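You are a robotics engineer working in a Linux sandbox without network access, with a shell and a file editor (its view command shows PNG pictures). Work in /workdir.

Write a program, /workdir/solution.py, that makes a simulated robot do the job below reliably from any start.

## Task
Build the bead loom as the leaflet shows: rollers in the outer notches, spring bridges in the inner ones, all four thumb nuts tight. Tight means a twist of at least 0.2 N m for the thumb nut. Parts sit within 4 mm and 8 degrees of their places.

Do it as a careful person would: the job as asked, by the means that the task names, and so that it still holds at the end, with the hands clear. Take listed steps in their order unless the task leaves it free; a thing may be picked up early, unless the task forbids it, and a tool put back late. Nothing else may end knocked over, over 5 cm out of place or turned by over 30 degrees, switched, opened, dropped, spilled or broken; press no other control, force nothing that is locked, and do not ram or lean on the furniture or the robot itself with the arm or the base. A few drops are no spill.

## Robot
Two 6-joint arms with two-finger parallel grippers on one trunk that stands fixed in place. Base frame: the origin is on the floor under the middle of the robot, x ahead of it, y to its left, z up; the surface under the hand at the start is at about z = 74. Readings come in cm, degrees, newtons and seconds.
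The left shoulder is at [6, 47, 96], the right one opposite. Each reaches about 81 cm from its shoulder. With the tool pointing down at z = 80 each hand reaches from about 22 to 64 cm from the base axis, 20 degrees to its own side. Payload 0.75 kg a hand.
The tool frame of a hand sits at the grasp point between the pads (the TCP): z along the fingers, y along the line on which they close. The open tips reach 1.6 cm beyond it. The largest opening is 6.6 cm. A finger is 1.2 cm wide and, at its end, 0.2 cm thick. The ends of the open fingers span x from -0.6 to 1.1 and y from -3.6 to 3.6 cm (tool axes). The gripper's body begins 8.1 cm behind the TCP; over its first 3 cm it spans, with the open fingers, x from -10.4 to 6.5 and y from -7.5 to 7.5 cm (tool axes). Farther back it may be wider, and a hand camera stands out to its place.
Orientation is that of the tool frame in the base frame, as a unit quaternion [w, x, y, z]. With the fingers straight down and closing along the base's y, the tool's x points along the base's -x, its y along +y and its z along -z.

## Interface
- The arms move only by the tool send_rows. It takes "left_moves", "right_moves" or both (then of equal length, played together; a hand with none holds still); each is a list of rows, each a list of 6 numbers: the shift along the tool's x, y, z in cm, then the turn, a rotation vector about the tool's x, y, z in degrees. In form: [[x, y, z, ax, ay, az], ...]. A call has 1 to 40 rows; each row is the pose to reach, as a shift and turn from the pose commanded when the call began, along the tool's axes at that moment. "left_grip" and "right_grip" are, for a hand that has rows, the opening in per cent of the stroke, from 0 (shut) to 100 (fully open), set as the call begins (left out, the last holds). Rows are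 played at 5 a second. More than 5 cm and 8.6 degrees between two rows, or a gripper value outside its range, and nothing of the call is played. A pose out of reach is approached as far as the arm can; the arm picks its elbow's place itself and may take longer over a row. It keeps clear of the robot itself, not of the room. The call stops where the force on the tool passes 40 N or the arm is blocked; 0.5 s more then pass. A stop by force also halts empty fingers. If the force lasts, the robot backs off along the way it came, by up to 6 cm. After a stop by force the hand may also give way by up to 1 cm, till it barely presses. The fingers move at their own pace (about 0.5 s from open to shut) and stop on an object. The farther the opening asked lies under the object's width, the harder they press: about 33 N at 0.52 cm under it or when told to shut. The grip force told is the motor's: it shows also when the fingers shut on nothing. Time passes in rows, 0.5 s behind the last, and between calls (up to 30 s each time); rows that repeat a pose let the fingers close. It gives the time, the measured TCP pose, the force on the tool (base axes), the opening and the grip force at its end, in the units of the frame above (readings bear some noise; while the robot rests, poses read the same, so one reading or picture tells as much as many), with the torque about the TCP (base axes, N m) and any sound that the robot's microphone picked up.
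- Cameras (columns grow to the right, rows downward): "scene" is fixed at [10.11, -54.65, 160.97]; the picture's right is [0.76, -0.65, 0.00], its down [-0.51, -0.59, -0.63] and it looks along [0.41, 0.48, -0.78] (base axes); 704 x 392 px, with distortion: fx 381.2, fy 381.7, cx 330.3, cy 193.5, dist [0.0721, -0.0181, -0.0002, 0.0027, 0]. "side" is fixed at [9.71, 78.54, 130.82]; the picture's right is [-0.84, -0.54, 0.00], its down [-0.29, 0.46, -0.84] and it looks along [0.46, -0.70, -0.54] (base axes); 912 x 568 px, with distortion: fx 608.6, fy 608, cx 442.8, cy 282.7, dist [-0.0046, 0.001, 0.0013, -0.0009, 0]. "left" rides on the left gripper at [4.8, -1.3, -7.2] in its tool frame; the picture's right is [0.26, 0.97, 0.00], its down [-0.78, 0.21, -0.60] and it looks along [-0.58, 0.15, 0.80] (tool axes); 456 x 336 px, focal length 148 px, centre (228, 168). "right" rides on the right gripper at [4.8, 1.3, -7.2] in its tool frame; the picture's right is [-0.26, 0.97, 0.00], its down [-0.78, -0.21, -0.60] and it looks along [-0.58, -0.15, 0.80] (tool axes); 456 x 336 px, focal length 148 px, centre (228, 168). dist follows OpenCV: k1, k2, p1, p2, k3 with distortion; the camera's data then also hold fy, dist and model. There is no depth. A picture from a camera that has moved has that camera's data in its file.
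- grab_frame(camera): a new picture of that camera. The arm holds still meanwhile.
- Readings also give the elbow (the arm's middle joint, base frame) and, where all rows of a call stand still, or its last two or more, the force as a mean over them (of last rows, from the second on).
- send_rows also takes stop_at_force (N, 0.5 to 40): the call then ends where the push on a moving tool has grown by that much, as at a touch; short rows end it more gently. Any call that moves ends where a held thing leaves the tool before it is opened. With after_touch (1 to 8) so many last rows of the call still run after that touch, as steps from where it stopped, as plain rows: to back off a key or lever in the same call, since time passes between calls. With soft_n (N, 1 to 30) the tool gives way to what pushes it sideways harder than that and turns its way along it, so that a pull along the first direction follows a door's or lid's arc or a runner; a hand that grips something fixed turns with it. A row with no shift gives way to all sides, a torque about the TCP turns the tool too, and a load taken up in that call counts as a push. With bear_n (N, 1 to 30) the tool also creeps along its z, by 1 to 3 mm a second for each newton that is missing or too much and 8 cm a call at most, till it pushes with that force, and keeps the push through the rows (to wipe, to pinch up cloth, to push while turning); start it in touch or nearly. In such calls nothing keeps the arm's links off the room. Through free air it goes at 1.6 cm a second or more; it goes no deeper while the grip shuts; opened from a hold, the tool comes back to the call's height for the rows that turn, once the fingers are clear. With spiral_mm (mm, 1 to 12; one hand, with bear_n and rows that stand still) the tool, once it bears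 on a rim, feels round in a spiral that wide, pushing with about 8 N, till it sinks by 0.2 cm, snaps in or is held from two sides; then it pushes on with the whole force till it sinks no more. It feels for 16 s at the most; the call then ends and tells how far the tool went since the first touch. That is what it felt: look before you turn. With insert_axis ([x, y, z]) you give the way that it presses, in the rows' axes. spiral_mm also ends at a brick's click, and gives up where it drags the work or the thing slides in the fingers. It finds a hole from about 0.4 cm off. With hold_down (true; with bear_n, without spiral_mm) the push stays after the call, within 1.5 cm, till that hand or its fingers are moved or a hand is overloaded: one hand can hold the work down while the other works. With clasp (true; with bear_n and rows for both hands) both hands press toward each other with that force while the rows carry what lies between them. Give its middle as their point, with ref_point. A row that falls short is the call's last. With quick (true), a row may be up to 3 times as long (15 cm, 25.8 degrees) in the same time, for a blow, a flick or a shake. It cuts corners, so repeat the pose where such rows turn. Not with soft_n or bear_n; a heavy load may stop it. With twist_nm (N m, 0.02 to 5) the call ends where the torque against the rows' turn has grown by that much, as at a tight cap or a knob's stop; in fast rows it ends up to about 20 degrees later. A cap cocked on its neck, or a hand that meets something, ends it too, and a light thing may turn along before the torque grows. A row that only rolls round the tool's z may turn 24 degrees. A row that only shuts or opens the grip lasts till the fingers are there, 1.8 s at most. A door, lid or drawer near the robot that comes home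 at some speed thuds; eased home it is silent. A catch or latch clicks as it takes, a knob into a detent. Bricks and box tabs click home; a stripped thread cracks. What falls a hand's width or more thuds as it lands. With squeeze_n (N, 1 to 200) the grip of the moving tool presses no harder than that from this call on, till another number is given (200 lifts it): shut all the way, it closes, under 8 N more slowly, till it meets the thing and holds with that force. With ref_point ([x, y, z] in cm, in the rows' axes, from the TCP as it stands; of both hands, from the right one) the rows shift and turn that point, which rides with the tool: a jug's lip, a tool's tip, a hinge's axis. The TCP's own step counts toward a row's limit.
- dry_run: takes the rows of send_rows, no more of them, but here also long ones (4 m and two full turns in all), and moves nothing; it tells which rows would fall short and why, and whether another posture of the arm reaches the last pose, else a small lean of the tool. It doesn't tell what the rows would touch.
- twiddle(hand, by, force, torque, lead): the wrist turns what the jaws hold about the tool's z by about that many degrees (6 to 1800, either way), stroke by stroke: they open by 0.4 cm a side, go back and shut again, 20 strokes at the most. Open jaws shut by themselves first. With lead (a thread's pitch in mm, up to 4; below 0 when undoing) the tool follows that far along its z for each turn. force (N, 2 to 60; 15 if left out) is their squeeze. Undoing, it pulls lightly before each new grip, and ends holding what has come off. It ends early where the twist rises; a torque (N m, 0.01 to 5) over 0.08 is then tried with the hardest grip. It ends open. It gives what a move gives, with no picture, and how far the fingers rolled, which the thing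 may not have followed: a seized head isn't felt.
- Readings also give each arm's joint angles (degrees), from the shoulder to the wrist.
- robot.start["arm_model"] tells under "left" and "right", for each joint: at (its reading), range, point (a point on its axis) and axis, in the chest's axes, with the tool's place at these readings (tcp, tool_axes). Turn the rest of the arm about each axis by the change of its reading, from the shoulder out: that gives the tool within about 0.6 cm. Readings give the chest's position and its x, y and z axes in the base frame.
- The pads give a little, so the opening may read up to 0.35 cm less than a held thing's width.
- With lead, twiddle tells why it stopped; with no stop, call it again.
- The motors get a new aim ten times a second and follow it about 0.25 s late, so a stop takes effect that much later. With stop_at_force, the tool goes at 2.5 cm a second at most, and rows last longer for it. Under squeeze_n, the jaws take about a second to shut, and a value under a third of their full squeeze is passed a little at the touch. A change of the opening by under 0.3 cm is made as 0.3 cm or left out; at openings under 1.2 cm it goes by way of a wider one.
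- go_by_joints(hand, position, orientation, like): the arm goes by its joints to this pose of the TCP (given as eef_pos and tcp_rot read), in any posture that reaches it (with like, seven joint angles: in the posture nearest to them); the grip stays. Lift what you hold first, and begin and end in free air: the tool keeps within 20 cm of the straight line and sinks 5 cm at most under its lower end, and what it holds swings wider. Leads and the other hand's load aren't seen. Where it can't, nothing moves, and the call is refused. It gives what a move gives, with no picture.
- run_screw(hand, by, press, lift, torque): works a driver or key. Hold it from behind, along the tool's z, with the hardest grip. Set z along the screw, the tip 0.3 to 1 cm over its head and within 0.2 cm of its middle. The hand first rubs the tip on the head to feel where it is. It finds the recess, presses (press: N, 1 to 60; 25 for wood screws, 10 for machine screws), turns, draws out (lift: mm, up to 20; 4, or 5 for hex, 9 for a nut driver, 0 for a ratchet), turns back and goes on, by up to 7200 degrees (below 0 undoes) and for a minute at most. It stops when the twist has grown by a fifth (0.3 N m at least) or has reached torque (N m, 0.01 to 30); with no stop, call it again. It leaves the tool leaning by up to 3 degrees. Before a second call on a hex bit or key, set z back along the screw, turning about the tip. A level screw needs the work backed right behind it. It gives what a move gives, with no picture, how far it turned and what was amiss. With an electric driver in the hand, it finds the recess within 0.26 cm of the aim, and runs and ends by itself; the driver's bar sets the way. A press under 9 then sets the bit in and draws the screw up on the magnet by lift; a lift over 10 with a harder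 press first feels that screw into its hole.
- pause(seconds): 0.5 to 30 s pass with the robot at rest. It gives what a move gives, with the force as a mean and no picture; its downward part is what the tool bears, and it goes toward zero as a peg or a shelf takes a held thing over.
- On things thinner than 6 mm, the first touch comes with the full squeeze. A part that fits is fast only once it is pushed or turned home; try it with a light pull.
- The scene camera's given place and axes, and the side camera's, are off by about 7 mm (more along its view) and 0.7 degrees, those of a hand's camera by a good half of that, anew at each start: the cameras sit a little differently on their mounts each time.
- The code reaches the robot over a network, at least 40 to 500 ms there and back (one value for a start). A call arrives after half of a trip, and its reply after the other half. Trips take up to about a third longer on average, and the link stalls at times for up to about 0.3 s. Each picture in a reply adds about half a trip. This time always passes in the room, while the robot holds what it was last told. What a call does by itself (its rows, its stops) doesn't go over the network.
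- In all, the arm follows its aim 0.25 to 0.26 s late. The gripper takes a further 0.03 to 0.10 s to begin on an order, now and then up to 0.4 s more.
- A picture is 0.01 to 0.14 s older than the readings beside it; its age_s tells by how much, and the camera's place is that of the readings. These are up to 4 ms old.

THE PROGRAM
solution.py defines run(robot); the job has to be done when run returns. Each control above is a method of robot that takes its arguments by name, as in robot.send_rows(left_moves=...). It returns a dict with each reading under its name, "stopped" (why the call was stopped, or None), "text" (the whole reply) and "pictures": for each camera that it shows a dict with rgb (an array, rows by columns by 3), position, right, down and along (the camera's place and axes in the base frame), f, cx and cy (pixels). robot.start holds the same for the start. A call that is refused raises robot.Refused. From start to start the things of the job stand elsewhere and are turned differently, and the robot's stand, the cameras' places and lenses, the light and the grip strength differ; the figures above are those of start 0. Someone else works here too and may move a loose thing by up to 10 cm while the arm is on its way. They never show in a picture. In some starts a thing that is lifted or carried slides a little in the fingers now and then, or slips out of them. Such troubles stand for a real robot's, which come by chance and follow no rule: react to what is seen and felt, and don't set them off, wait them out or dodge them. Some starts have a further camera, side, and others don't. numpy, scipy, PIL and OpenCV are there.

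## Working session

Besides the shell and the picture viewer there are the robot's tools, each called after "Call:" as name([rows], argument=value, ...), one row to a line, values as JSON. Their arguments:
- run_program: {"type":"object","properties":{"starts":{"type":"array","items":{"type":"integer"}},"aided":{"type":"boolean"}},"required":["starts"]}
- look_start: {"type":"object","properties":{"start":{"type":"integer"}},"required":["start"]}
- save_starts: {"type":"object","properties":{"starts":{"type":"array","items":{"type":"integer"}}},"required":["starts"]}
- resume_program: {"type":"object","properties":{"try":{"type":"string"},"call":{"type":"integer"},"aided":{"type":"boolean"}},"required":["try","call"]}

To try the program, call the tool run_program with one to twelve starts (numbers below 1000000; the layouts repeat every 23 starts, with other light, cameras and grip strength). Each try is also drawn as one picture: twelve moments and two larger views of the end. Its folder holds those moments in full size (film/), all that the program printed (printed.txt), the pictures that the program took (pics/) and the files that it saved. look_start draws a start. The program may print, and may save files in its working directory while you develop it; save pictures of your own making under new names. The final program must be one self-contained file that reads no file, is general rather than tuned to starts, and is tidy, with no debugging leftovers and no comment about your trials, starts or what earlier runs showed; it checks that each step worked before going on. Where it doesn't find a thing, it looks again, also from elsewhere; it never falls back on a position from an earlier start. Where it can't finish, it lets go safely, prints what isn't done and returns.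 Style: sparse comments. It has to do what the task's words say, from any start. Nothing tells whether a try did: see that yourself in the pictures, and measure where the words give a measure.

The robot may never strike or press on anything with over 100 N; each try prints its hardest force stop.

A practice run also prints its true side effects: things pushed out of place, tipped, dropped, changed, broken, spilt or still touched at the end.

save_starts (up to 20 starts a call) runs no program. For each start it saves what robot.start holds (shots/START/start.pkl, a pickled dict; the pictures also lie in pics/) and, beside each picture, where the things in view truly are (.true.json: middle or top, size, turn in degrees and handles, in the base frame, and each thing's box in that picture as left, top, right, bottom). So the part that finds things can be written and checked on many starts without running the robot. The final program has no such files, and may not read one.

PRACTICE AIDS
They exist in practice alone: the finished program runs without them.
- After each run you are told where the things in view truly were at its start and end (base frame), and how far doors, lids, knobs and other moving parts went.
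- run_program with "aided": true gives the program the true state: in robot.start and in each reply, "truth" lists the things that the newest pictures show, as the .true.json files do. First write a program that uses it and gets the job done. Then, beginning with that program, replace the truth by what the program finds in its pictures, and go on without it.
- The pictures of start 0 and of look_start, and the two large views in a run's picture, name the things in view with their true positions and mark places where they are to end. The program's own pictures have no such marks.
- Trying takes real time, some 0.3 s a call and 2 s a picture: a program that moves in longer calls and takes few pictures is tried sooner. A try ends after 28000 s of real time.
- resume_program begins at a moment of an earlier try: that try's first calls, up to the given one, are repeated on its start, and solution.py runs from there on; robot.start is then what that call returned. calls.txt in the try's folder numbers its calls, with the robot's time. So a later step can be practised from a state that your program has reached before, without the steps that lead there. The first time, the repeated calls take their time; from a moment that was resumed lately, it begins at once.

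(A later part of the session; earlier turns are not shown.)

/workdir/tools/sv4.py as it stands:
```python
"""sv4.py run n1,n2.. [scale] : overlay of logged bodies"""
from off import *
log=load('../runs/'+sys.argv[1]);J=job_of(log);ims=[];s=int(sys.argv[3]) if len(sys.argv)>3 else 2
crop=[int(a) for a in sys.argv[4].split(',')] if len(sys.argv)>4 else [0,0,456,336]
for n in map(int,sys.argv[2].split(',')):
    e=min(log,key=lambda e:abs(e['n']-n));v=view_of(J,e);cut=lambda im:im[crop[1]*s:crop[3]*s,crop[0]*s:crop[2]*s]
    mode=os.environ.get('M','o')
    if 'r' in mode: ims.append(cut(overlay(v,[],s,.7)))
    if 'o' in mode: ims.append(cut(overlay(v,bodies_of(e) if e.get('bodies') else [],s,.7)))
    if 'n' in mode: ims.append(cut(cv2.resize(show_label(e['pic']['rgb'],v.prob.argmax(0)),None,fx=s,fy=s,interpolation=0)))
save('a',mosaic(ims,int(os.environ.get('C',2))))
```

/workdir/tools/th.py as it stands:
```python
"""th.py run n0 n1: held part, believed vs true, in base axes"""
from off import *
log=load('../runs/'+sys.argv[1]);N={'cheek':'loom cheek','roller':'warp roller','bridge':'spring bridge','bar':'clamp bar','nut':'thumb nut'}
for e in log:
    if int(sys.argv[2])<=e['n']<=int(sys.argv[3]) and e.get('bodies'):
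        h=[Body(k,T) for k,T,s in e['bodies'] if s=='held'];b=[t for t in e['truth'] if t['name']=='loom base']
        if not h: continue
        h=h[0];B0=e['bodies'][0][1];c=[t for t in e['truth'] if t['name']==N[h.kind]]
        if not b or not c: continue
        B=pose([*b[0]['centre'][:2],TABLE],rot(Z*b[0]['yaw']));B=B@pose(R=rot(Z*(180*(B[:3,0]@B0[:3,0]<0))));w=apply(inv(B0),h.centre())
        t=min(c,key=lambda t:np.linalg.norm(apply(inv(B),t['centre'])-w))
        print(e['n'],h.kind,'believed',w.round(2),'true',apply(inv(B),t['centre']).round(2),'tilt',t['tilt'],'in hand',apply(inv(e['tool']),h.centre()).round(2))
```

```bash
cd /workdir/tools && python3 th.py 043_start226 678 705; python3 th.py 043_start209 816 836; C=3 M=o python3 sv4.py 043_start226 682,684,692,694,702,704 4 170,110,290,200
```

```text
680 nut believed [-19.81 -11.42   3.39] true [-19.6  -11.26   3.4 ] tilt 7 in hand [0.19 0.   1.31]
682 nut believed [-9.89 -4.65 10.96] true [-9.68 -4.53 10.8 ] tilt 5 in hand [0.19 0.   1.31]
684 nut believed [-9.99 -4.9  10.47] true [-9.79 -4.83 10.3 ] tilt 5 in hand [0.19 0.   1.31]
692 nut believed [-10.17  -4.69   9.37] true [-9.8 -4.9  9.1] tilt 15 in hand [0.41 0.02 0.99]
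694 nut believed [-10.24  -4.73   8.95] true [-9.9 -4.9  8.9] tilt 0 in hand [0.44 0.02 1.06]
702 nut believed [-8.64 -4.8   8.74] true [-8.4 -4.8  8.7] tilt 1 in hand [0.44 0.02 1.06]
704 nut believed [-8.7  -4.75  8.82] true [-8.52 -4.85  8.8 ] tilt 1 in hand [0.44 0.02 1.06]
818 nut believed [-36.95  21.75   4.05] true [-37.08  21.66   3.9 ] tilt 40 in hand [0.   0.04 1.04]
820 nut believed [-9.59  5.   11.6 ] true [-9.39  4.84 11.4 ] tilt 14 in hand [0.   0.04 1.04]
822 nut believed [-9.88  4.96 10.24] true [-9.69  4.83 10.1 ] tilt 14 in hand [0.   0.04 1.04]
826 nut believed [-9.84  4.97  9.68] true [-9.59  4.93  9.6 ] tilt 7 in hand [-0.08 -0.01  0.65]
828 nut believed [-10.13   4.83  10.  ] true [-9.89  4.83  9.9 ] tilt 3 in hand [-0.08 -0.01  0.65]
834 nut believed [-9.23  5.66  9.02] true [-9.2   5.54  9.1 ] tilt 9 in hand [-0.24  0.    0.85]
836 nut believed [-9.37  5.45  9.12] true [-9.3  5.4  9.2] tilt 1 in hand [-0.24  0.    0.85]
```

View /workdir/view/a.png

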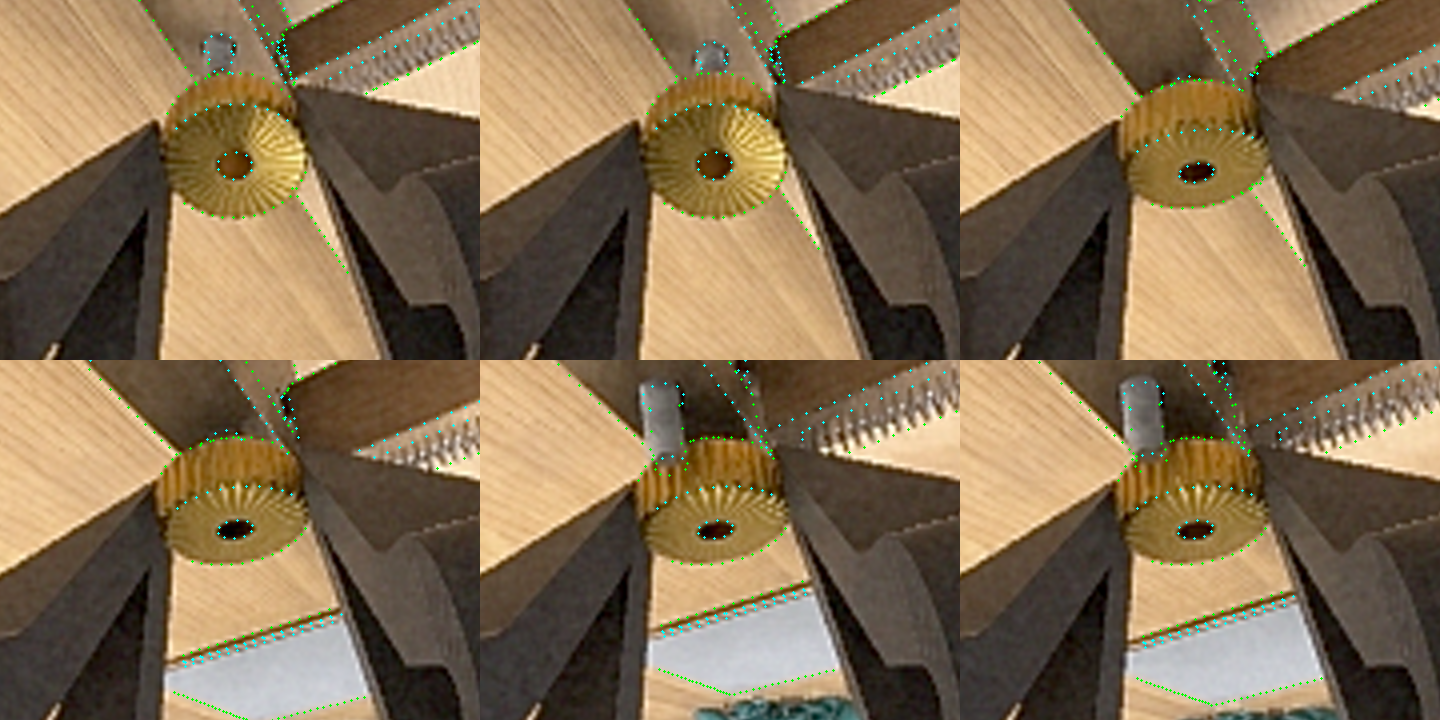

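```bash
cd /workdir && wc -l src/*.py && cat src/k_seat.py src/l_nut.py
```

```text
    82 src/a_math.py
   125 src/b_shapes.py
    78 src/c_arm.py
    56 src/d_net.py
   335 src/e_fit.py
   288 src/f_scene.py
   273 src/g_plan.py
   178 src/h_motion.py
   280 src/i_job.py
   258 src/j_build.py
   139 src/k_seat.py
    67 src/l_nut.py
   101 src/m_run.py
  2260 total

    # ---- seating a part

    def misfit(self, part, local):
        """Shift and turn of a part from a place on the base, in the base's axes."""
        return offset(local, inv(self.scene.base.T) @ part.pose(), part.shape.middle)

    def insert(self, arm, seat, local):
        """Lowers the held part into its seat, hurdle by hurdle; where it catches, it backs up and tries anew."""
        part, kind = arm.held, seat.kind
        hurdles, rest, planned = seat.hurdles, seat.rest, part.T
        sx, sy, _ = np.sign(seat.T[:3, 3])
        foot, tries = apply(inv(local), seat.T[:3, 3]), collections.Counter()

        def at(height, turn=0, shift=0 * Z):
            motion = np.r_[shift + height * Z, turn * (-sx * sy * Z if sy else Y)]
            return self.scene.base.T @ screw(local, motion, seat.T[:3, 3]) @ inv(part.T)

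        def height():
            return self.misfit(part, local)[2] + 0.7 * part.shape.high[0] * max(abs(part.pose()[2, 0]) - 0.04, 0)

        def look(trust=0.12):
            self.look(arm, trust)
            slide, swing = gap(inv(planned), inv(part.T))
            if swing > 25 or slide > 0.8 and crowding(self.scene, at(0), arm.read('opening'), part, at(0) @ part.T) > 99:
                raise Trouble(f'the {kind} has shifted in the fingers')

        def hover(over, turn, shift, across=0.07):
            look()
            arm.settle(at(over, turn, shift), across, apply(part.T, foot), 4)

        def push(level, turn, shift):
            for depth in (0.5, 0.85):
                self.move(arm, at(max(level - depth, 0.15 - 0.6 * depth), turn, shift), pace=0.25, free=False)
                if height() < level - 0.3:
                    return True
            return False

        def wiggle(goal, turn):
            self.move(arm, *[at(goal, turn + t, r * heading(a)) for a, r, t in WIGGLE], at(goal, turn), free=False)

        def slip_in(level, bank, attempt):
            # Banked, the lower edges of a bridge's tabs slide across till they catch on the notches' far walls.
            side = (-1) ** attempt
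            course = [(-0.45, bank, -0.35), (-0.6, bank, 0.75), (-0.9, 0, 0.5), (-0.9, 0, -0.1)]
            self.move(arm, at(level + 0.55, side * bank, -0.35 * side * X), pace=0.5)
            hover(level + 0.4, side * bank, -0.35 * side * X, 0.12)
            self.move(arm, *[at(level + z, side * t, side * x * X) for z, t, x in course], pace=0.12, free=False)
            look()

        def seek():
            arm.stay(2, bear_n=6, spiral_mm=4, insert_axis=(-arm.tool()[2, :3]).tolist())

        def press_home(spare):
            for depth in (0.35, 0.8, 1.25):
                self.move(arm, at(rest - depth), pace=0.25, free=False)
                if height() > rest - depth + 0.17:
                    break
            look()
            error = self.misfit(part, local)
            return error[2] < rest + spare and (np.hypot(*error[3:5]) < 4 or kind in ('roller', 'nut'))

        def sit_down():
            # A bar tends to rest just over its seat, where the stud's thread ends.
            if press_home(0.12 if kind == 'bar' else 0.25):
                return True
            if kind == 'bar' and height() < 0.7:
                seek()
            else:
                wiggle(rest - 0.15, 0)
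            return press_home(0.27)

        def pass_hurdle(level, turn, attempt):
            entry = level == hurdles[0][0]
            shift = 0.12 * heading(130 * attempt) if attempt > 1 else 0.08 * sy * Y * attempt * (turn != 0)
            if entry or attempt:
                self.move(arm, at(level + 0.45, turn, shift), pace=0.5)
                hover(level + 0.35, turn, shift)
            else:
                self.move(arm, at(level + 0.3, turn, shift), pace=1.0, free=False, hold=0)
            if push(level, turn, shift):
                return
            if not (entry and sy):
                wiggle(max(level - 0.55, -0.15), turn)
                look()
            if sy and turn <= 0 and -0.27 < height() - level < 0.35:
                seek()
            if np.hypot(*arm.read('wrist_force')[:2]) > 17:
                raise Trouble(f'the {kind} binds')
            look()

        self.travel(arm, arm.within_reach(at(hurdles[0][0] + 1.6)))
        look()
        while True:
            level, turn = next((h for h in hurdles if height() > h[0] - 0.27), (0, 0))
            if tries[level] > 3:
                raise Trouble(f'the {kind} does not go into its seat')
            if level:
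                (slip_in if turn and not sy else pass_hurdle)(level, turn, tries[level])
            elif sit_down():
                break
            else:
                self.move(arm, shifted(arm.tool(), 0.6 * Z), pace=0.5)
                look(0.04)
            tries[level] += 1
        arm.ease()
        self.release(arm)
        part.on, part.T, seat.part = self.scene.base, shifted(local, rest * Z), part
        hold = arm.tool()
        arm.rise(3)
        self.check_seat(seat, [self.overlook(arm, hold, roll) for roll in (0, 80)])

    def seen_pose(self, part, views):
        """Where the views show a seated part, as it should lie or caught higher, and the share of it that is there."""
        others, middle = [b for b in self.scene.bodies() if b is not part], apply(part.T, part.shape.middle)
        guesses = [(lift, 0 * Z) for lift in (0, 0.45, 0.85, 1.35)]
        guesses += [(0.5, s * turn) for s in SIGNS for turn in ASKEW[part.kind]]
        results = []
        for lift, turn in guesses:
            body = Body(part.kind, screw(part.T, np.r_[lift * Z, part.T[:3, :3] @ turn], middle), part.on)
            play = 6 if turn[2] else 3
            prior = (body.T, [0.12, 0.12, 0.08 + 0.1 * lift, play / 2, play / 2, play], np.eye(3))
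            adjust(views, [body], {body: prior}, [play, 3, 2], others, play=0)
            found, length = np.sum([v.support(body, others) for v in views], 0)
            there, visible = np.sum([v.fill(body, others) for v in views], 0)
            share = (there + 0.3 * 0.05) / (visible + 0.05)
            results.append((found + (0.3 * share - 0.65 - 0.12 * (lift > 0)) * length, body.T, share))
        return max(results, key=lambda r: r[0])[1:]

    def check_seat(self, seat, views, least=0.12):
        """Counts a part as loose again unless it sits in its seat."""
        part = seat.part
        T, share = self.seen_pose(part, views)
        error = offset(part.T, T, part.shape.middle)
        if share < least:
            seat.part = None
            self.scene.parts.remove(part)
        elif error[2] > 0.3 and not seat.threaded or part.kind == 'bar' and abs(error[5]) > 4.5:
            seat.part, part.on, part.T = None, None, self.scene.base.T @ T

    # ---- tightening a nut

    def tighten(self, seat):
        """Runs a nut down stroke by stroke, then twists it home in small steps."""
        nut, stud = seat.part, seat.T[:3, 3] * [1, 1, 0]
        arm = self.owner(seat)

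        def over(height, pad=0.08):
            tips = max(nut.T[2, 3] + 0.75, NUT_GRIP) + height
            T = pose(apply(self.scene.base.T, stud + (tips + TIP[2]) * Z), downward(0))
            return T @ pose(R=rot(Z * (-STROKE / 2 - arm.joints(arm.wanted(T))[5]))) @ pose(-pad * X)

        def sunk(by):
            nut.T = shifted(nut.T, max(-by, NUT_Z - nut.T[2, 3]) * Z)

        def let_go():
            arm.grip(NUT_OPENING)
            arm.rise(0.7)
            arm.roll(-STROKE / 2 - arm.joints(arm.reading())[5], 24)

        def regrip(pad):
            for lower in (0, 0.12, 0.24):
                self.look(arm, need_base=False)
                arm.settle(over(-lower, pad), 0.12, TIP[2] * Z, 4, 0.16)
                arm.ease()
                arm.grip(0)
                if 2.1 < arm.read('opening') < 2.8:
                    return
                sunk(0.2)
                let_go()
            raise Trouble('the fingers did not close on the nut')

        def twist_home():
            regrip(0.2)
            twists = [0]
            while len(twists) < 16 and max(twists) < 0.34:
                arm.roll(3, 3, hold=3)
                twists.append(arm.twist() - friction)
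            let_go()
            return max(twists)

        self.park(self.other(arm))
        self.travel(arm, arm.within_reach(over(2.5)), NUT_OPENING + 0.4)
        self.look(arm)
        arm.settle(over(1.2), 0.12, TIP[2] * Z)
        idle, peaks, seat.threaded = [], [0], True
        for _ in range(11):
            regrip(0.08)
            stopped = arm.roll(STROKE, 14, PITCH * STROKE / 360, twist_nm=0.15)['stopped']
            if not stopped and arm.read('opening') > 2.1:
                idle.append(arm.twist())
                sunk(PITCH * STROKE / 360)
            let_go()
            if stopped or len(idle) > 8:
                friction = max(np.median(idle), 0) if idle else 0.05
                peaks = [twist_home()]
                if peaks[0] > 0.14 or not stopped:
                    break
        while 0.14 < max(peaks) < (0.3 if len(peaks) < 3 else 0.24) and len(peaks) < 5:
            peaks.append(twist_home())
        sunk(THREAD)
        T, share = self.seen_pose(nut, [self.overlook(arm, over(-1.5), roll) for roll in (0, 90)])
        down = share > 0.12 and T[2, 3] < NUT_Z + 0.35
        seat.threaded, seat.tight = down or max(peaks) > 0.14, down and max(peaks) > 0.21
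        if not seat.tight:
            raise Trouble('the nut is not tight on its bar')
```

```bash
cd /workdir && cat src/j_build.py src/m_run.py
```

```text
# ---------------------------------------------------------------- the job

STUDS = np.array([(s * STUD_X, t * STUD_Y, 0) for s in SIGNS for t in SIGNS])
BAR_Z = POCKET + SEAT_Z
NUT_Z = BAR_Z + 1.1
# The heights over its seat at which a part may catch on its way down, each with the turn that takes it past.
HURDLES = {'cheek': [(STUD_TOP - POCKET, 0), (PLATE - POCKET, 0)], 'roller': [(1.45, 0), (0.5, 0)],
           'bridge': [(SEAT_Z - NOTCH_Z, 10)], 'bar': [(STUD_TOP - BAR_Z, 0), (1.6, 6), (0.67, -3)],
           'nut': [(STUD_TOP - NUT_Z, 0)]}
# The turns, in its own axes, with which a part may lie caught over its seat.
ASKEW = {'cheek': [5 * Y, 10 * Z, 22 * Z, 40 * Z, 70 * Z], 'roller': [5 * Y, 5 * Z], 'bridge': [5 * Y, 8 * X],
         'bar': [5 * Y, 10 * Z, 22 * Z, 40 * Z, 70 * Z], 'nut': []}
THREAD, PITCH = 0.63, 0.1
NUT_GRIP, NUT_OPENING, STROKE = 8.42, 3.5, 324
# heading and length of a shift, and a turn
WIGGLE = [(0, 0, 3), (0, 0, -3), (90, 0.2, 2), (0, 0.25, -2), (270, 0.2, 2), (180, 0.25, -2), (90, 0.1, 0)]


class Seat:
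    """A part's place on the base."""

    def __init__(self, kind, x, y, z):
        self.kind, self.hurdles, self.rest = kind, HURDLES[kind], THREAD * (kind == 'nut')
        self.part, self.threaded, self.tight = None, False, False
        self.T = pose((x, y, z), rot(Z * 90 * (y == 0)))


def all_seats():
    return ([Seat('cheek', x, y, POCKET) for x, y, _ in STUDS]
            + [Seat('roller', s * (STUD_X + NOTCH_X), 0, POCKET + NOTCH_Z + 0.39) for s in SIGNS]
            + [Seat('bridge', s * (STUD_X - NOTCH_X), 0, POCKET + NOTCH_Z) for s in SIGNS]
            + [Seat('bar', x, y, BAR_Z) for x, y, _ in STUDS]
            + [Seat('nut', x, y, NUT_Z) for x, y, _ in STUDS])


def on_table(states, P):
    """Points of the base, for each of its states (x, y, yaw)."""
    x, y, yaw = (states[..., i, None] for i in range(3))
    flat = x + 1j * y + np.exp(1j * np.radians(yaw)) * (P[:, 0] + 1j * P[:, 1])
    return np.stack([flat.real, flat.imag, TABLE + P[:, 2] + 0 * x], -1)


class Job(Worker):
    def __init__(self, robot):
        super().__init__(robot)
        self.seats, self.detours, self.base_moves = all_seats(), 0, 0

    # ---- bringing the base within reach

    def base_state(self):
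        return np.r_[self.scene.base.T[:2, 3], rotvec(self.scene.base.T)[2]]

    def base_stretch(self, states):
        P = on_table(states, STUDS + 12 * Z)
        return np.min([arm.stretch(P) for arm in self.arms], 0).max(-1)

    def base_cost(self, states):
        """How hard the studs are to reach: for any arm, and for the arm on their side."""
        P = on_table(states, STUDS + 12 * Z)
        own = np.max([np.sort(arm.stretch(P))[..., 1] for arm in self.arms], 0)
        return np.maximum(self.base_stretch(states) - 54, 0) ** 2 + 2 * np.maximum(own - 55, 0)

    def base_is_placed(self):
        now = self.base_state()
        lenient = bool(self.scene.seated()) or self.base_moves > 2
        return (self.base_stretch(now) < 57.3 + 1.7 * lenient and abs(abs(now[2]) - 90) < 25 + 15 * lenient
                and now[0] > self.scene.front + 4)

    def base_route(self):
        """States of the base that lead to where each arm reaches one end, brushing as little as can be."""
        scene, now = self.scene, self.base_state()
        G = grid(*AREA, TABLE + np.array([0.6, 1.6])).reshape(-1, 3)
        taken = (scene.room(G, scene.base) < 0.1).reshape(len(AREA[0]), -1, 2).any(2)
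        field = CELL * (ndimage.distance_transform_edt(~taken) - ndimage.distance_transform_edt(taken))
        rim = scene.base.shape.edges[scene.base.shape.edges[:, 2] == 0][::3]

        def clash(states):
            cells = (on_table(states, rim)[..., :2] - G[0, :2]) / CELL
            room = ndimage.map_coordinates(field, np.moveaxis(cells, -1, 0), order=1, mode='nearest').min(-1)
            return 2 * np.maximum(1.5 - room, 0) ** 2 + np.maximum(scene.front + 8 - states[..., 0], 0) ** 2

        def path(vias, goal, n):
            t = np.linspace(0, 1, n)[:, None]
            return (1 - t) ** 2 * now + 2 * t * (1 - t) * vias[..., None, :] + t ** 2 * goal

        routes = []
        for yaw in (-270, -90, 90, 270):
            if abs(yaw - now[2]) < 110:
                goals = grid(np.arange(26, 46.0), np.arange(-14, 15.0), yaw + np.arange(-10, 11, 5)).reshape(-1, 3)
                costs = (2 * clash(goals) + self.base_cost(goals) + 0.05 * np.abs(goals[:, 2] - yaw)
                         + np.linalg.norm((goals - now) * [0.1, 0.1, 0.01], axis=1))
                goal = goals[costs.argmin()]
                bends = grid(*[np.arange(-12, 13, 2)] * 2, np.linspace(-0.5, 0.5, 5) * (goal - now)[2]).reshape(-1, 3)
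                vias = (now + goal) / 2 + bends
                clashes = clash(path(vias, goal, 16))
                costs = clashes.max(1) + clashes.mean(1) + np.linalg.norm(bends * [0.1, 0.1, 0.01], axis=1)
                n = int(np.linalg.norm((goal - now) * [1.5, 1.5, 0.4]) + np.abs(bends[costs.argmin(), :2]).sum()) + 4
                routes.append((costs.min() + 0.03 * abs(yaw - now[2]), path(vias[costs.argmin()], goal, n)))
        return min(routes, key=lambda r: r[0])[1]

    def handles(self, arm, route):
        """Ways for an arm to hold a stud along a route: how far it gets, cost, which stud, the tool's poses."""
        base, start, out = self.scene.base, self.scene.base.T, []
        P, need = hand_points(3.2)
        for k, stud in enumerate(STUDS):
            tops = [b.T[2, 3] + (0.9 if b.kind == 'nut' else b.shape.high[2] + 0.4) for b in self.scene.seated()
                    if np.hypot(*(b.T[:3, 3] - stud)[:2]) < 1]
            points = on_table(route, (stud + max(tops + [3.8]) * Z)[None])[:, 0]
            radial = bearing(points[len(route) // 2] - arm.shoulder)
            for swing, lean in itertools.product((-30, 0, 30), (10, 25, 40, 50)):
                R = downward(radial + swing) @ rot(Y * -lean)
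                poses = np.array([pose(p - R @ (TIP + [0.3, 0, -0.008 * lean]), R) for p in points])
                strain, reached = arm.strain(poses), 0
                for i in list(range(0, len(route) - 1, 4)) + [len(route) - 1]:
                    base.T = pose([*route[i, :2], TABLE], rot(Z * route[i, 2]))
                    if np.isinf(strain[i]) or (self.scene.room(apply(poses[i], P)) - need).min() < 0.1:
                        break
                    reached = i
                base.T = start
                if reached:
                    out.append((reached, strain[:reached + 1].max() + 0.1 * abs(lean - 25) + 0.05 * abs(swing), k, poses))
        return out

    def move_base(self):
        """Slides the base with a stud in each hand, or in one where only one arm reaches it."""
        route, self.base_moves = self.base_route(), self.base_moves + 1
        choices = [self.handles(arm, route) for arm in self.arms]
        best = (np.inf, {})
        for pair in itertools.product(*choices):
            (a_end, a_cost, a_stud, A), (b_end, b_cost, b_stud, B) = pair
            cost = a_cost + b_cost - 0.5 * np.linalg.norm(STUDS[a_stud] - STUDS[b_stud])
            ends = range(min(a_end, b_end), 0, -4) if a_stud != b_stud else ()
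            if ends and cost - 100 * ends[0] / len(route) < best[0]:
                clear = [hand_gap(A[i], 3.2, B[i], 3.2) > 1 for i in range(0, ends[0] + 4, 4) if i < len(route)]
                end = ends[0] if all(clear) else 4 * (clear.index(False) - 1)
                if end > 0 and cost - 100 * end / len(route) < best[0]:
                    best = (cost - 100 * end / len(route), dict(zip(self.arms, (A[:end + 1], B[:end + 1]))))
        if not best[1]:
            singles = [(cost - end, arm, poses[:min(end, 10) + 1]) for arm, options in zip(self.arms, choices)
                       for end, cost, _, poses in options]
            if not singles:
                raise Trouble('no hand gets at the base')
            best = (0, dict([min(singles, key=lambda o: o[0])[1:]]))
        holds, planned = best[1], self.scene.base.T
        for arm, poses in holds.items():
            self.travel(arm, arm.within_reach(shifted(poses[0], 7 * Z - 3 * poses[0][:3, 2])), OPEN)
            self.look(arm)
            shift = apply(self.scene.base.T @ inv(planned), apply(poses[0], TIP)) - apply(poses[0], TIP)
            self.move(arm, arm.within_reach(shifted(poses[0], shift + 6 * Z)), hold=0, grip=3.6)
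            arm.settle(shifted(poses[0], shift), 0.15)
            arm.grip(0)
            if arm.read('opening') < 0.25:
                raise Trouble('the fingers did not close on the stud')
        paths = {arm: [arm.reading()] + [arm.wanted(shifted(T, arm.error(poses[0]))) for T in poses[1:]]
                 for arm, poses in holds.items()}
        self.link.play(paths, free=False)
        for arm in holds:
            arm.grip(arm.read('opening') + 1.6)
        for arm in list(holds)[::-1]:
            arm.rise(7)
            arm.go(arm.home(), grip=OPEN)
        self.survey()

    # ---- choosing what to do next

    def open_seats(self, kind):
        return [seat for seat in self.seats if seat.kind == kind and not seat.part]

    def owner(self, seat):
        return self.nearest_arm(apply(self.scene.base.T, seat.T[:3, 3]))

    def seat_places(self, arm, kind):
        return [Place(self.scene.base.T @ seat.T @ S, 35 * (self.owner(seat) is not arm), seat)
                for seat in self.open_seats(kind) for S in symmetries(kind)]

    def spare_places(self, arm, part):
        """Spots where a part can be put so as to be taken better, by an arm that has a seat left for it."""
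        kind, scene = part.kind, self.scene
        takers = {self.owner(seat) for seat in self.open_seats(kind)} or {arm}
        spots = scene.free_spots(part.shape.high[0] + 0.3, part)
        if not len(spots):
            return []
        costs = (np.maximum(np.min([a.stretch(spots + 4 * Z) for a in takers], 0) - 52, 0) ** 2
                 + np.maximum(arm.stretch(spots + 4 * Z) - 52, 0) ** 2 + 2 * np.maximum(scene.front + 14 - spots[:, 0], 0)
                 + 0.05 * np.linalg.norm(spots - part.centre(), axis=1) + np.maximum(6 - scene.clutter(spots + 9 * Z) / 2, 0)
                 + 3 * (spots[:, 2] == TABLE) + 40 * (spots[:, 2] > TABLE + MAT) + 10 * self.detours
                 + self.random.uniform(0, 3 * self.detours, len(spots)))
        chosen = []
        for _ in range(5):
            chosen.append((spots[costs.argmin()], costs.min()))
            costs[np.linalg.norm(spots - chosen[-1][0], axis=1) < 7] += 1000
        places = []
        for rest in STAGES[kind]:
            turns = symmetries(kind)[::6 if kind == 'nut' else 1][:1 if rest is UPRIGHT and kind != 'bar' else 4]
            poses = [scene.resting(kind, rot(Z * yaw) @ rest, spot) for spot, _ in chosen for yaw in range(0, 360, 30)]
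            ahead = np.min([onward(a, kind, poses, places if rest is ON_SIDE else self.seat_places(a, kind))
                            for a in takers], 0)
            ahead = np.minimum(ahead, 150) if rest is UPRIGHT else ahead + 15
            places += [Place(T @ S, 45 + chosen[i // 12][1] + ahead[i]) for i, T in enumerate(poses) for S in turns
                       if ahead[i] < np.inf]
        return places

    def plan(self, arm, part, enough=50):
        best = best_plan(self.scene, arm, part, self.seat_places(arm, part.kind), self.failures)
        if best[0] > enough and takings(arm, part, [])[0]:
            places = [place for place in self.spare_places(arm, part) if place.cost < best[0]]
            best = min(best, best_plan(self.scene, arm, part, places, self.failures), key=lambda o: o[0])
        if best[0] > max(enough, HANDOVER):
            best = best_handover(self.scene, arm, self.other(arm), part, self.failures, best)
        return best

    def fit_part(self, kind):
        """Takes the handiest loose part of this kind to a seat, or a step nearer to one."""
        parts = [b for b in self.scene.loose() if b.kind == kind]
        if not parts:
            raise Trouble(f'no loose {kind} is in sight')
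        for enough in (np.inf, 50):
            (cost, g, place), arm, part = min(((self.plan(a, b, enough), a, b) for a in self.arms for b in parts),
                                              key=lambda o: o[0][0])
            if cost <= 50:
                break
        if g:
            poses = [part.T @ g.T]
        else:
            (_, arm, _, poses, _), part = min(((best_shove(self.scene, self.arms, b), b) for b in parts),
                                              key=lambda o: o[0][0])
        if not arm:
            raise Trouble(f'there is no way to take a {kind}')
        self.park(self.other(arm))
        self.inspect(arm, part, poses[0])
        _, g, place = self.plan(arm, part)
        misses = sum(np.linalg.norm(apply(T, TIP) - part.centre()) < part.shape.radius + 1 for T in self.failures)
        if (not g or misses) and self.scene.astride(part):
            self.prise(arm, part, self.scene.astride(part))
            return
        if (not g or misses > 2) and self.shove(arm, part):
            return
        if not g:
            raise Trouble(f'there is no way to take the {kind}')
        self.take(arm, part, g)
        self.look(arm, 0)
        self.deliver(arm)

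    def deliver(self, arm):
        _, _, place = self.plan(arm, arm.held, 70)
        if not place:
            raise Trouble(f'there is nowhere to put the {arm.held.kind}')
        if place.seat:
            self.insert(arm, place.seat, inv(self.scene.base.T) @ place.T)
            self.detours = 0
        elif place.grasp:
            self.hand_over(arm, place)
            self.deliver(self.other(arm))
        else:
            self.set_down(arm, place.T)
            self.detours += 1

    # ---- the whole job

    def next_seat(self):
        return next((s for s in self.seats if not s.part or s.kind == 'nut' and not s.tight), None)

    def uncovered(self, seat):
        """Whether no part of a later step lies on this seat's part."""
        later = {'cheek': ('roller', 'bridge', 'bar'), 'roller': ('bar',), 'bridge': ('bar',), 'bar': ('nut',), 'nut': ()}
        return not any(s.part and s.kind in later[seat.kind] and np.hypot(*(s.T - seat.T)[:2, 3]) < 6 for s in self.seats)

    def review(self):
        """Surveys the table anew, checks the parts that could still be taken out, and seeks lost ones on their seats."""
        self.survey()
        scene, kind = self.scene, self.next_seat().kind
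        for seat in self.seats:
            views = nearest_views(scene.views, apply(scene.base.T, seat.T[:3, 3]), 3)
            if seat.part and self.uncovered(seat) and not seat.tight:
                self.check_seat(seat, views)
            elif seat in self.open_seats(kind) and scene.lacks(kind):
                seat.part = Body(kind, shifted(seat.T, seat.rest * Z), scene.base)
                scene.parts.append(seat.part)
                self.check_seat(seat, views, 0.5)

    def free_hand(self, arm, blindly):
        """Puts down what a hand holds, and lifts the hand clear."""
        part = arm.held
        if part and blindly:
            arm.rise(TABLE - part.centre()[2], pace=0.5, free=False, stop_at_force=12)
            self.release(arm)
        elif part:
            arm.rise(np.clip(SAFE + 3 - part.centre()[2], 0, 10))
            self.check_grip(arm)
            places = self.spare_places(arm, part)
            if arm.origin[2, 2] > 0.99 and arm.origin[2, 3] < TABLE + 1:
                places.append(Place(arm.origin, 80))
            for spot in self.scene.free_spots(part.shape.radius + 1, part)[::3]:
                as_held = downward(bearing(spot - arm.shoulder)) @ part.T[:3, :3]
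                places.append(Place(self.scene.resting(part.kind, as_held, spot), 400 + 2 * abs(spot[0] - 48)))
            place = best_plan(self.scene, arm, part, places, [])[2]
            if not place:
                raise Trouble(f'there is nowhere to put the {part.kind}')
            self.set_down(arm, place.T)
        elif arm.read('gripper_force') > 2:
            arm.grip(max(arm.read('opening') + 0.8, 2.5))
        if arm.tool()[2, 3] < SAFE + 1:
            arm.rise(SAFE + 2 - arm.tool()[2, 3])

    def free_hands(self):
        for arm in sorted(self.arms, key=lambda a: bool(a.held)):
            for blindly in (False, False, True, True):
                try:
                    self.free_hand(arm, blindly)
                    self.park(arm)
                    break
                except Trouble as trouble:
                    print('Again:', trouble)

    def step(self, seat):
        if not self.base_is_placed() and self.base_moves < 10:
            self.move_base()
        elif seat.part:
            self.tighten(seat)
        else:
            self.fit_part(seat.kind)

    def build(self):
        """Works through the seats in the leaflet's order; after a setback it frees the hands and looks again."""
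        setbacks, look_first = collections.Counter(), True
        for _ in range(130):
            seat, progress = self.next_seat(), sum(bool(s.part) + s.tight for s in self.seats)
            if not seat or setbacks[progress] > 8:
                break
            try:
                if look_first:
                    self.review()
                    look_first = False
                else:
                    self.step(seat)
                    look_first = seat.kind == 'bar' and not self.open_seats('bar')
            except (Trouble, ValueError) as trouble:
                print('Again:', trouble)
                setbacks[progress] += 1
                look_first = True
                self.free_hands()

    def report(self):
        missing = collections.Counter(s.kind for s in self.seats if not s.part)
        left = [f'{n} {kind}(s) not in place' for kind, n in missing.items()]
        loose = sum(s.kind == 'nut' and not s.tight for s in self.seats)
        left += [f'{loose} nut(s) not tight'] * (loose > 0)
        return 'Not done: ' + ', '.join(left) if left else 'The loom is built and all four nuts are tight.'


def run(robot):
    job = Job(robot)
    try:
        job.build()
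    finally:
        job.free_hands()
        print(job.report())
```

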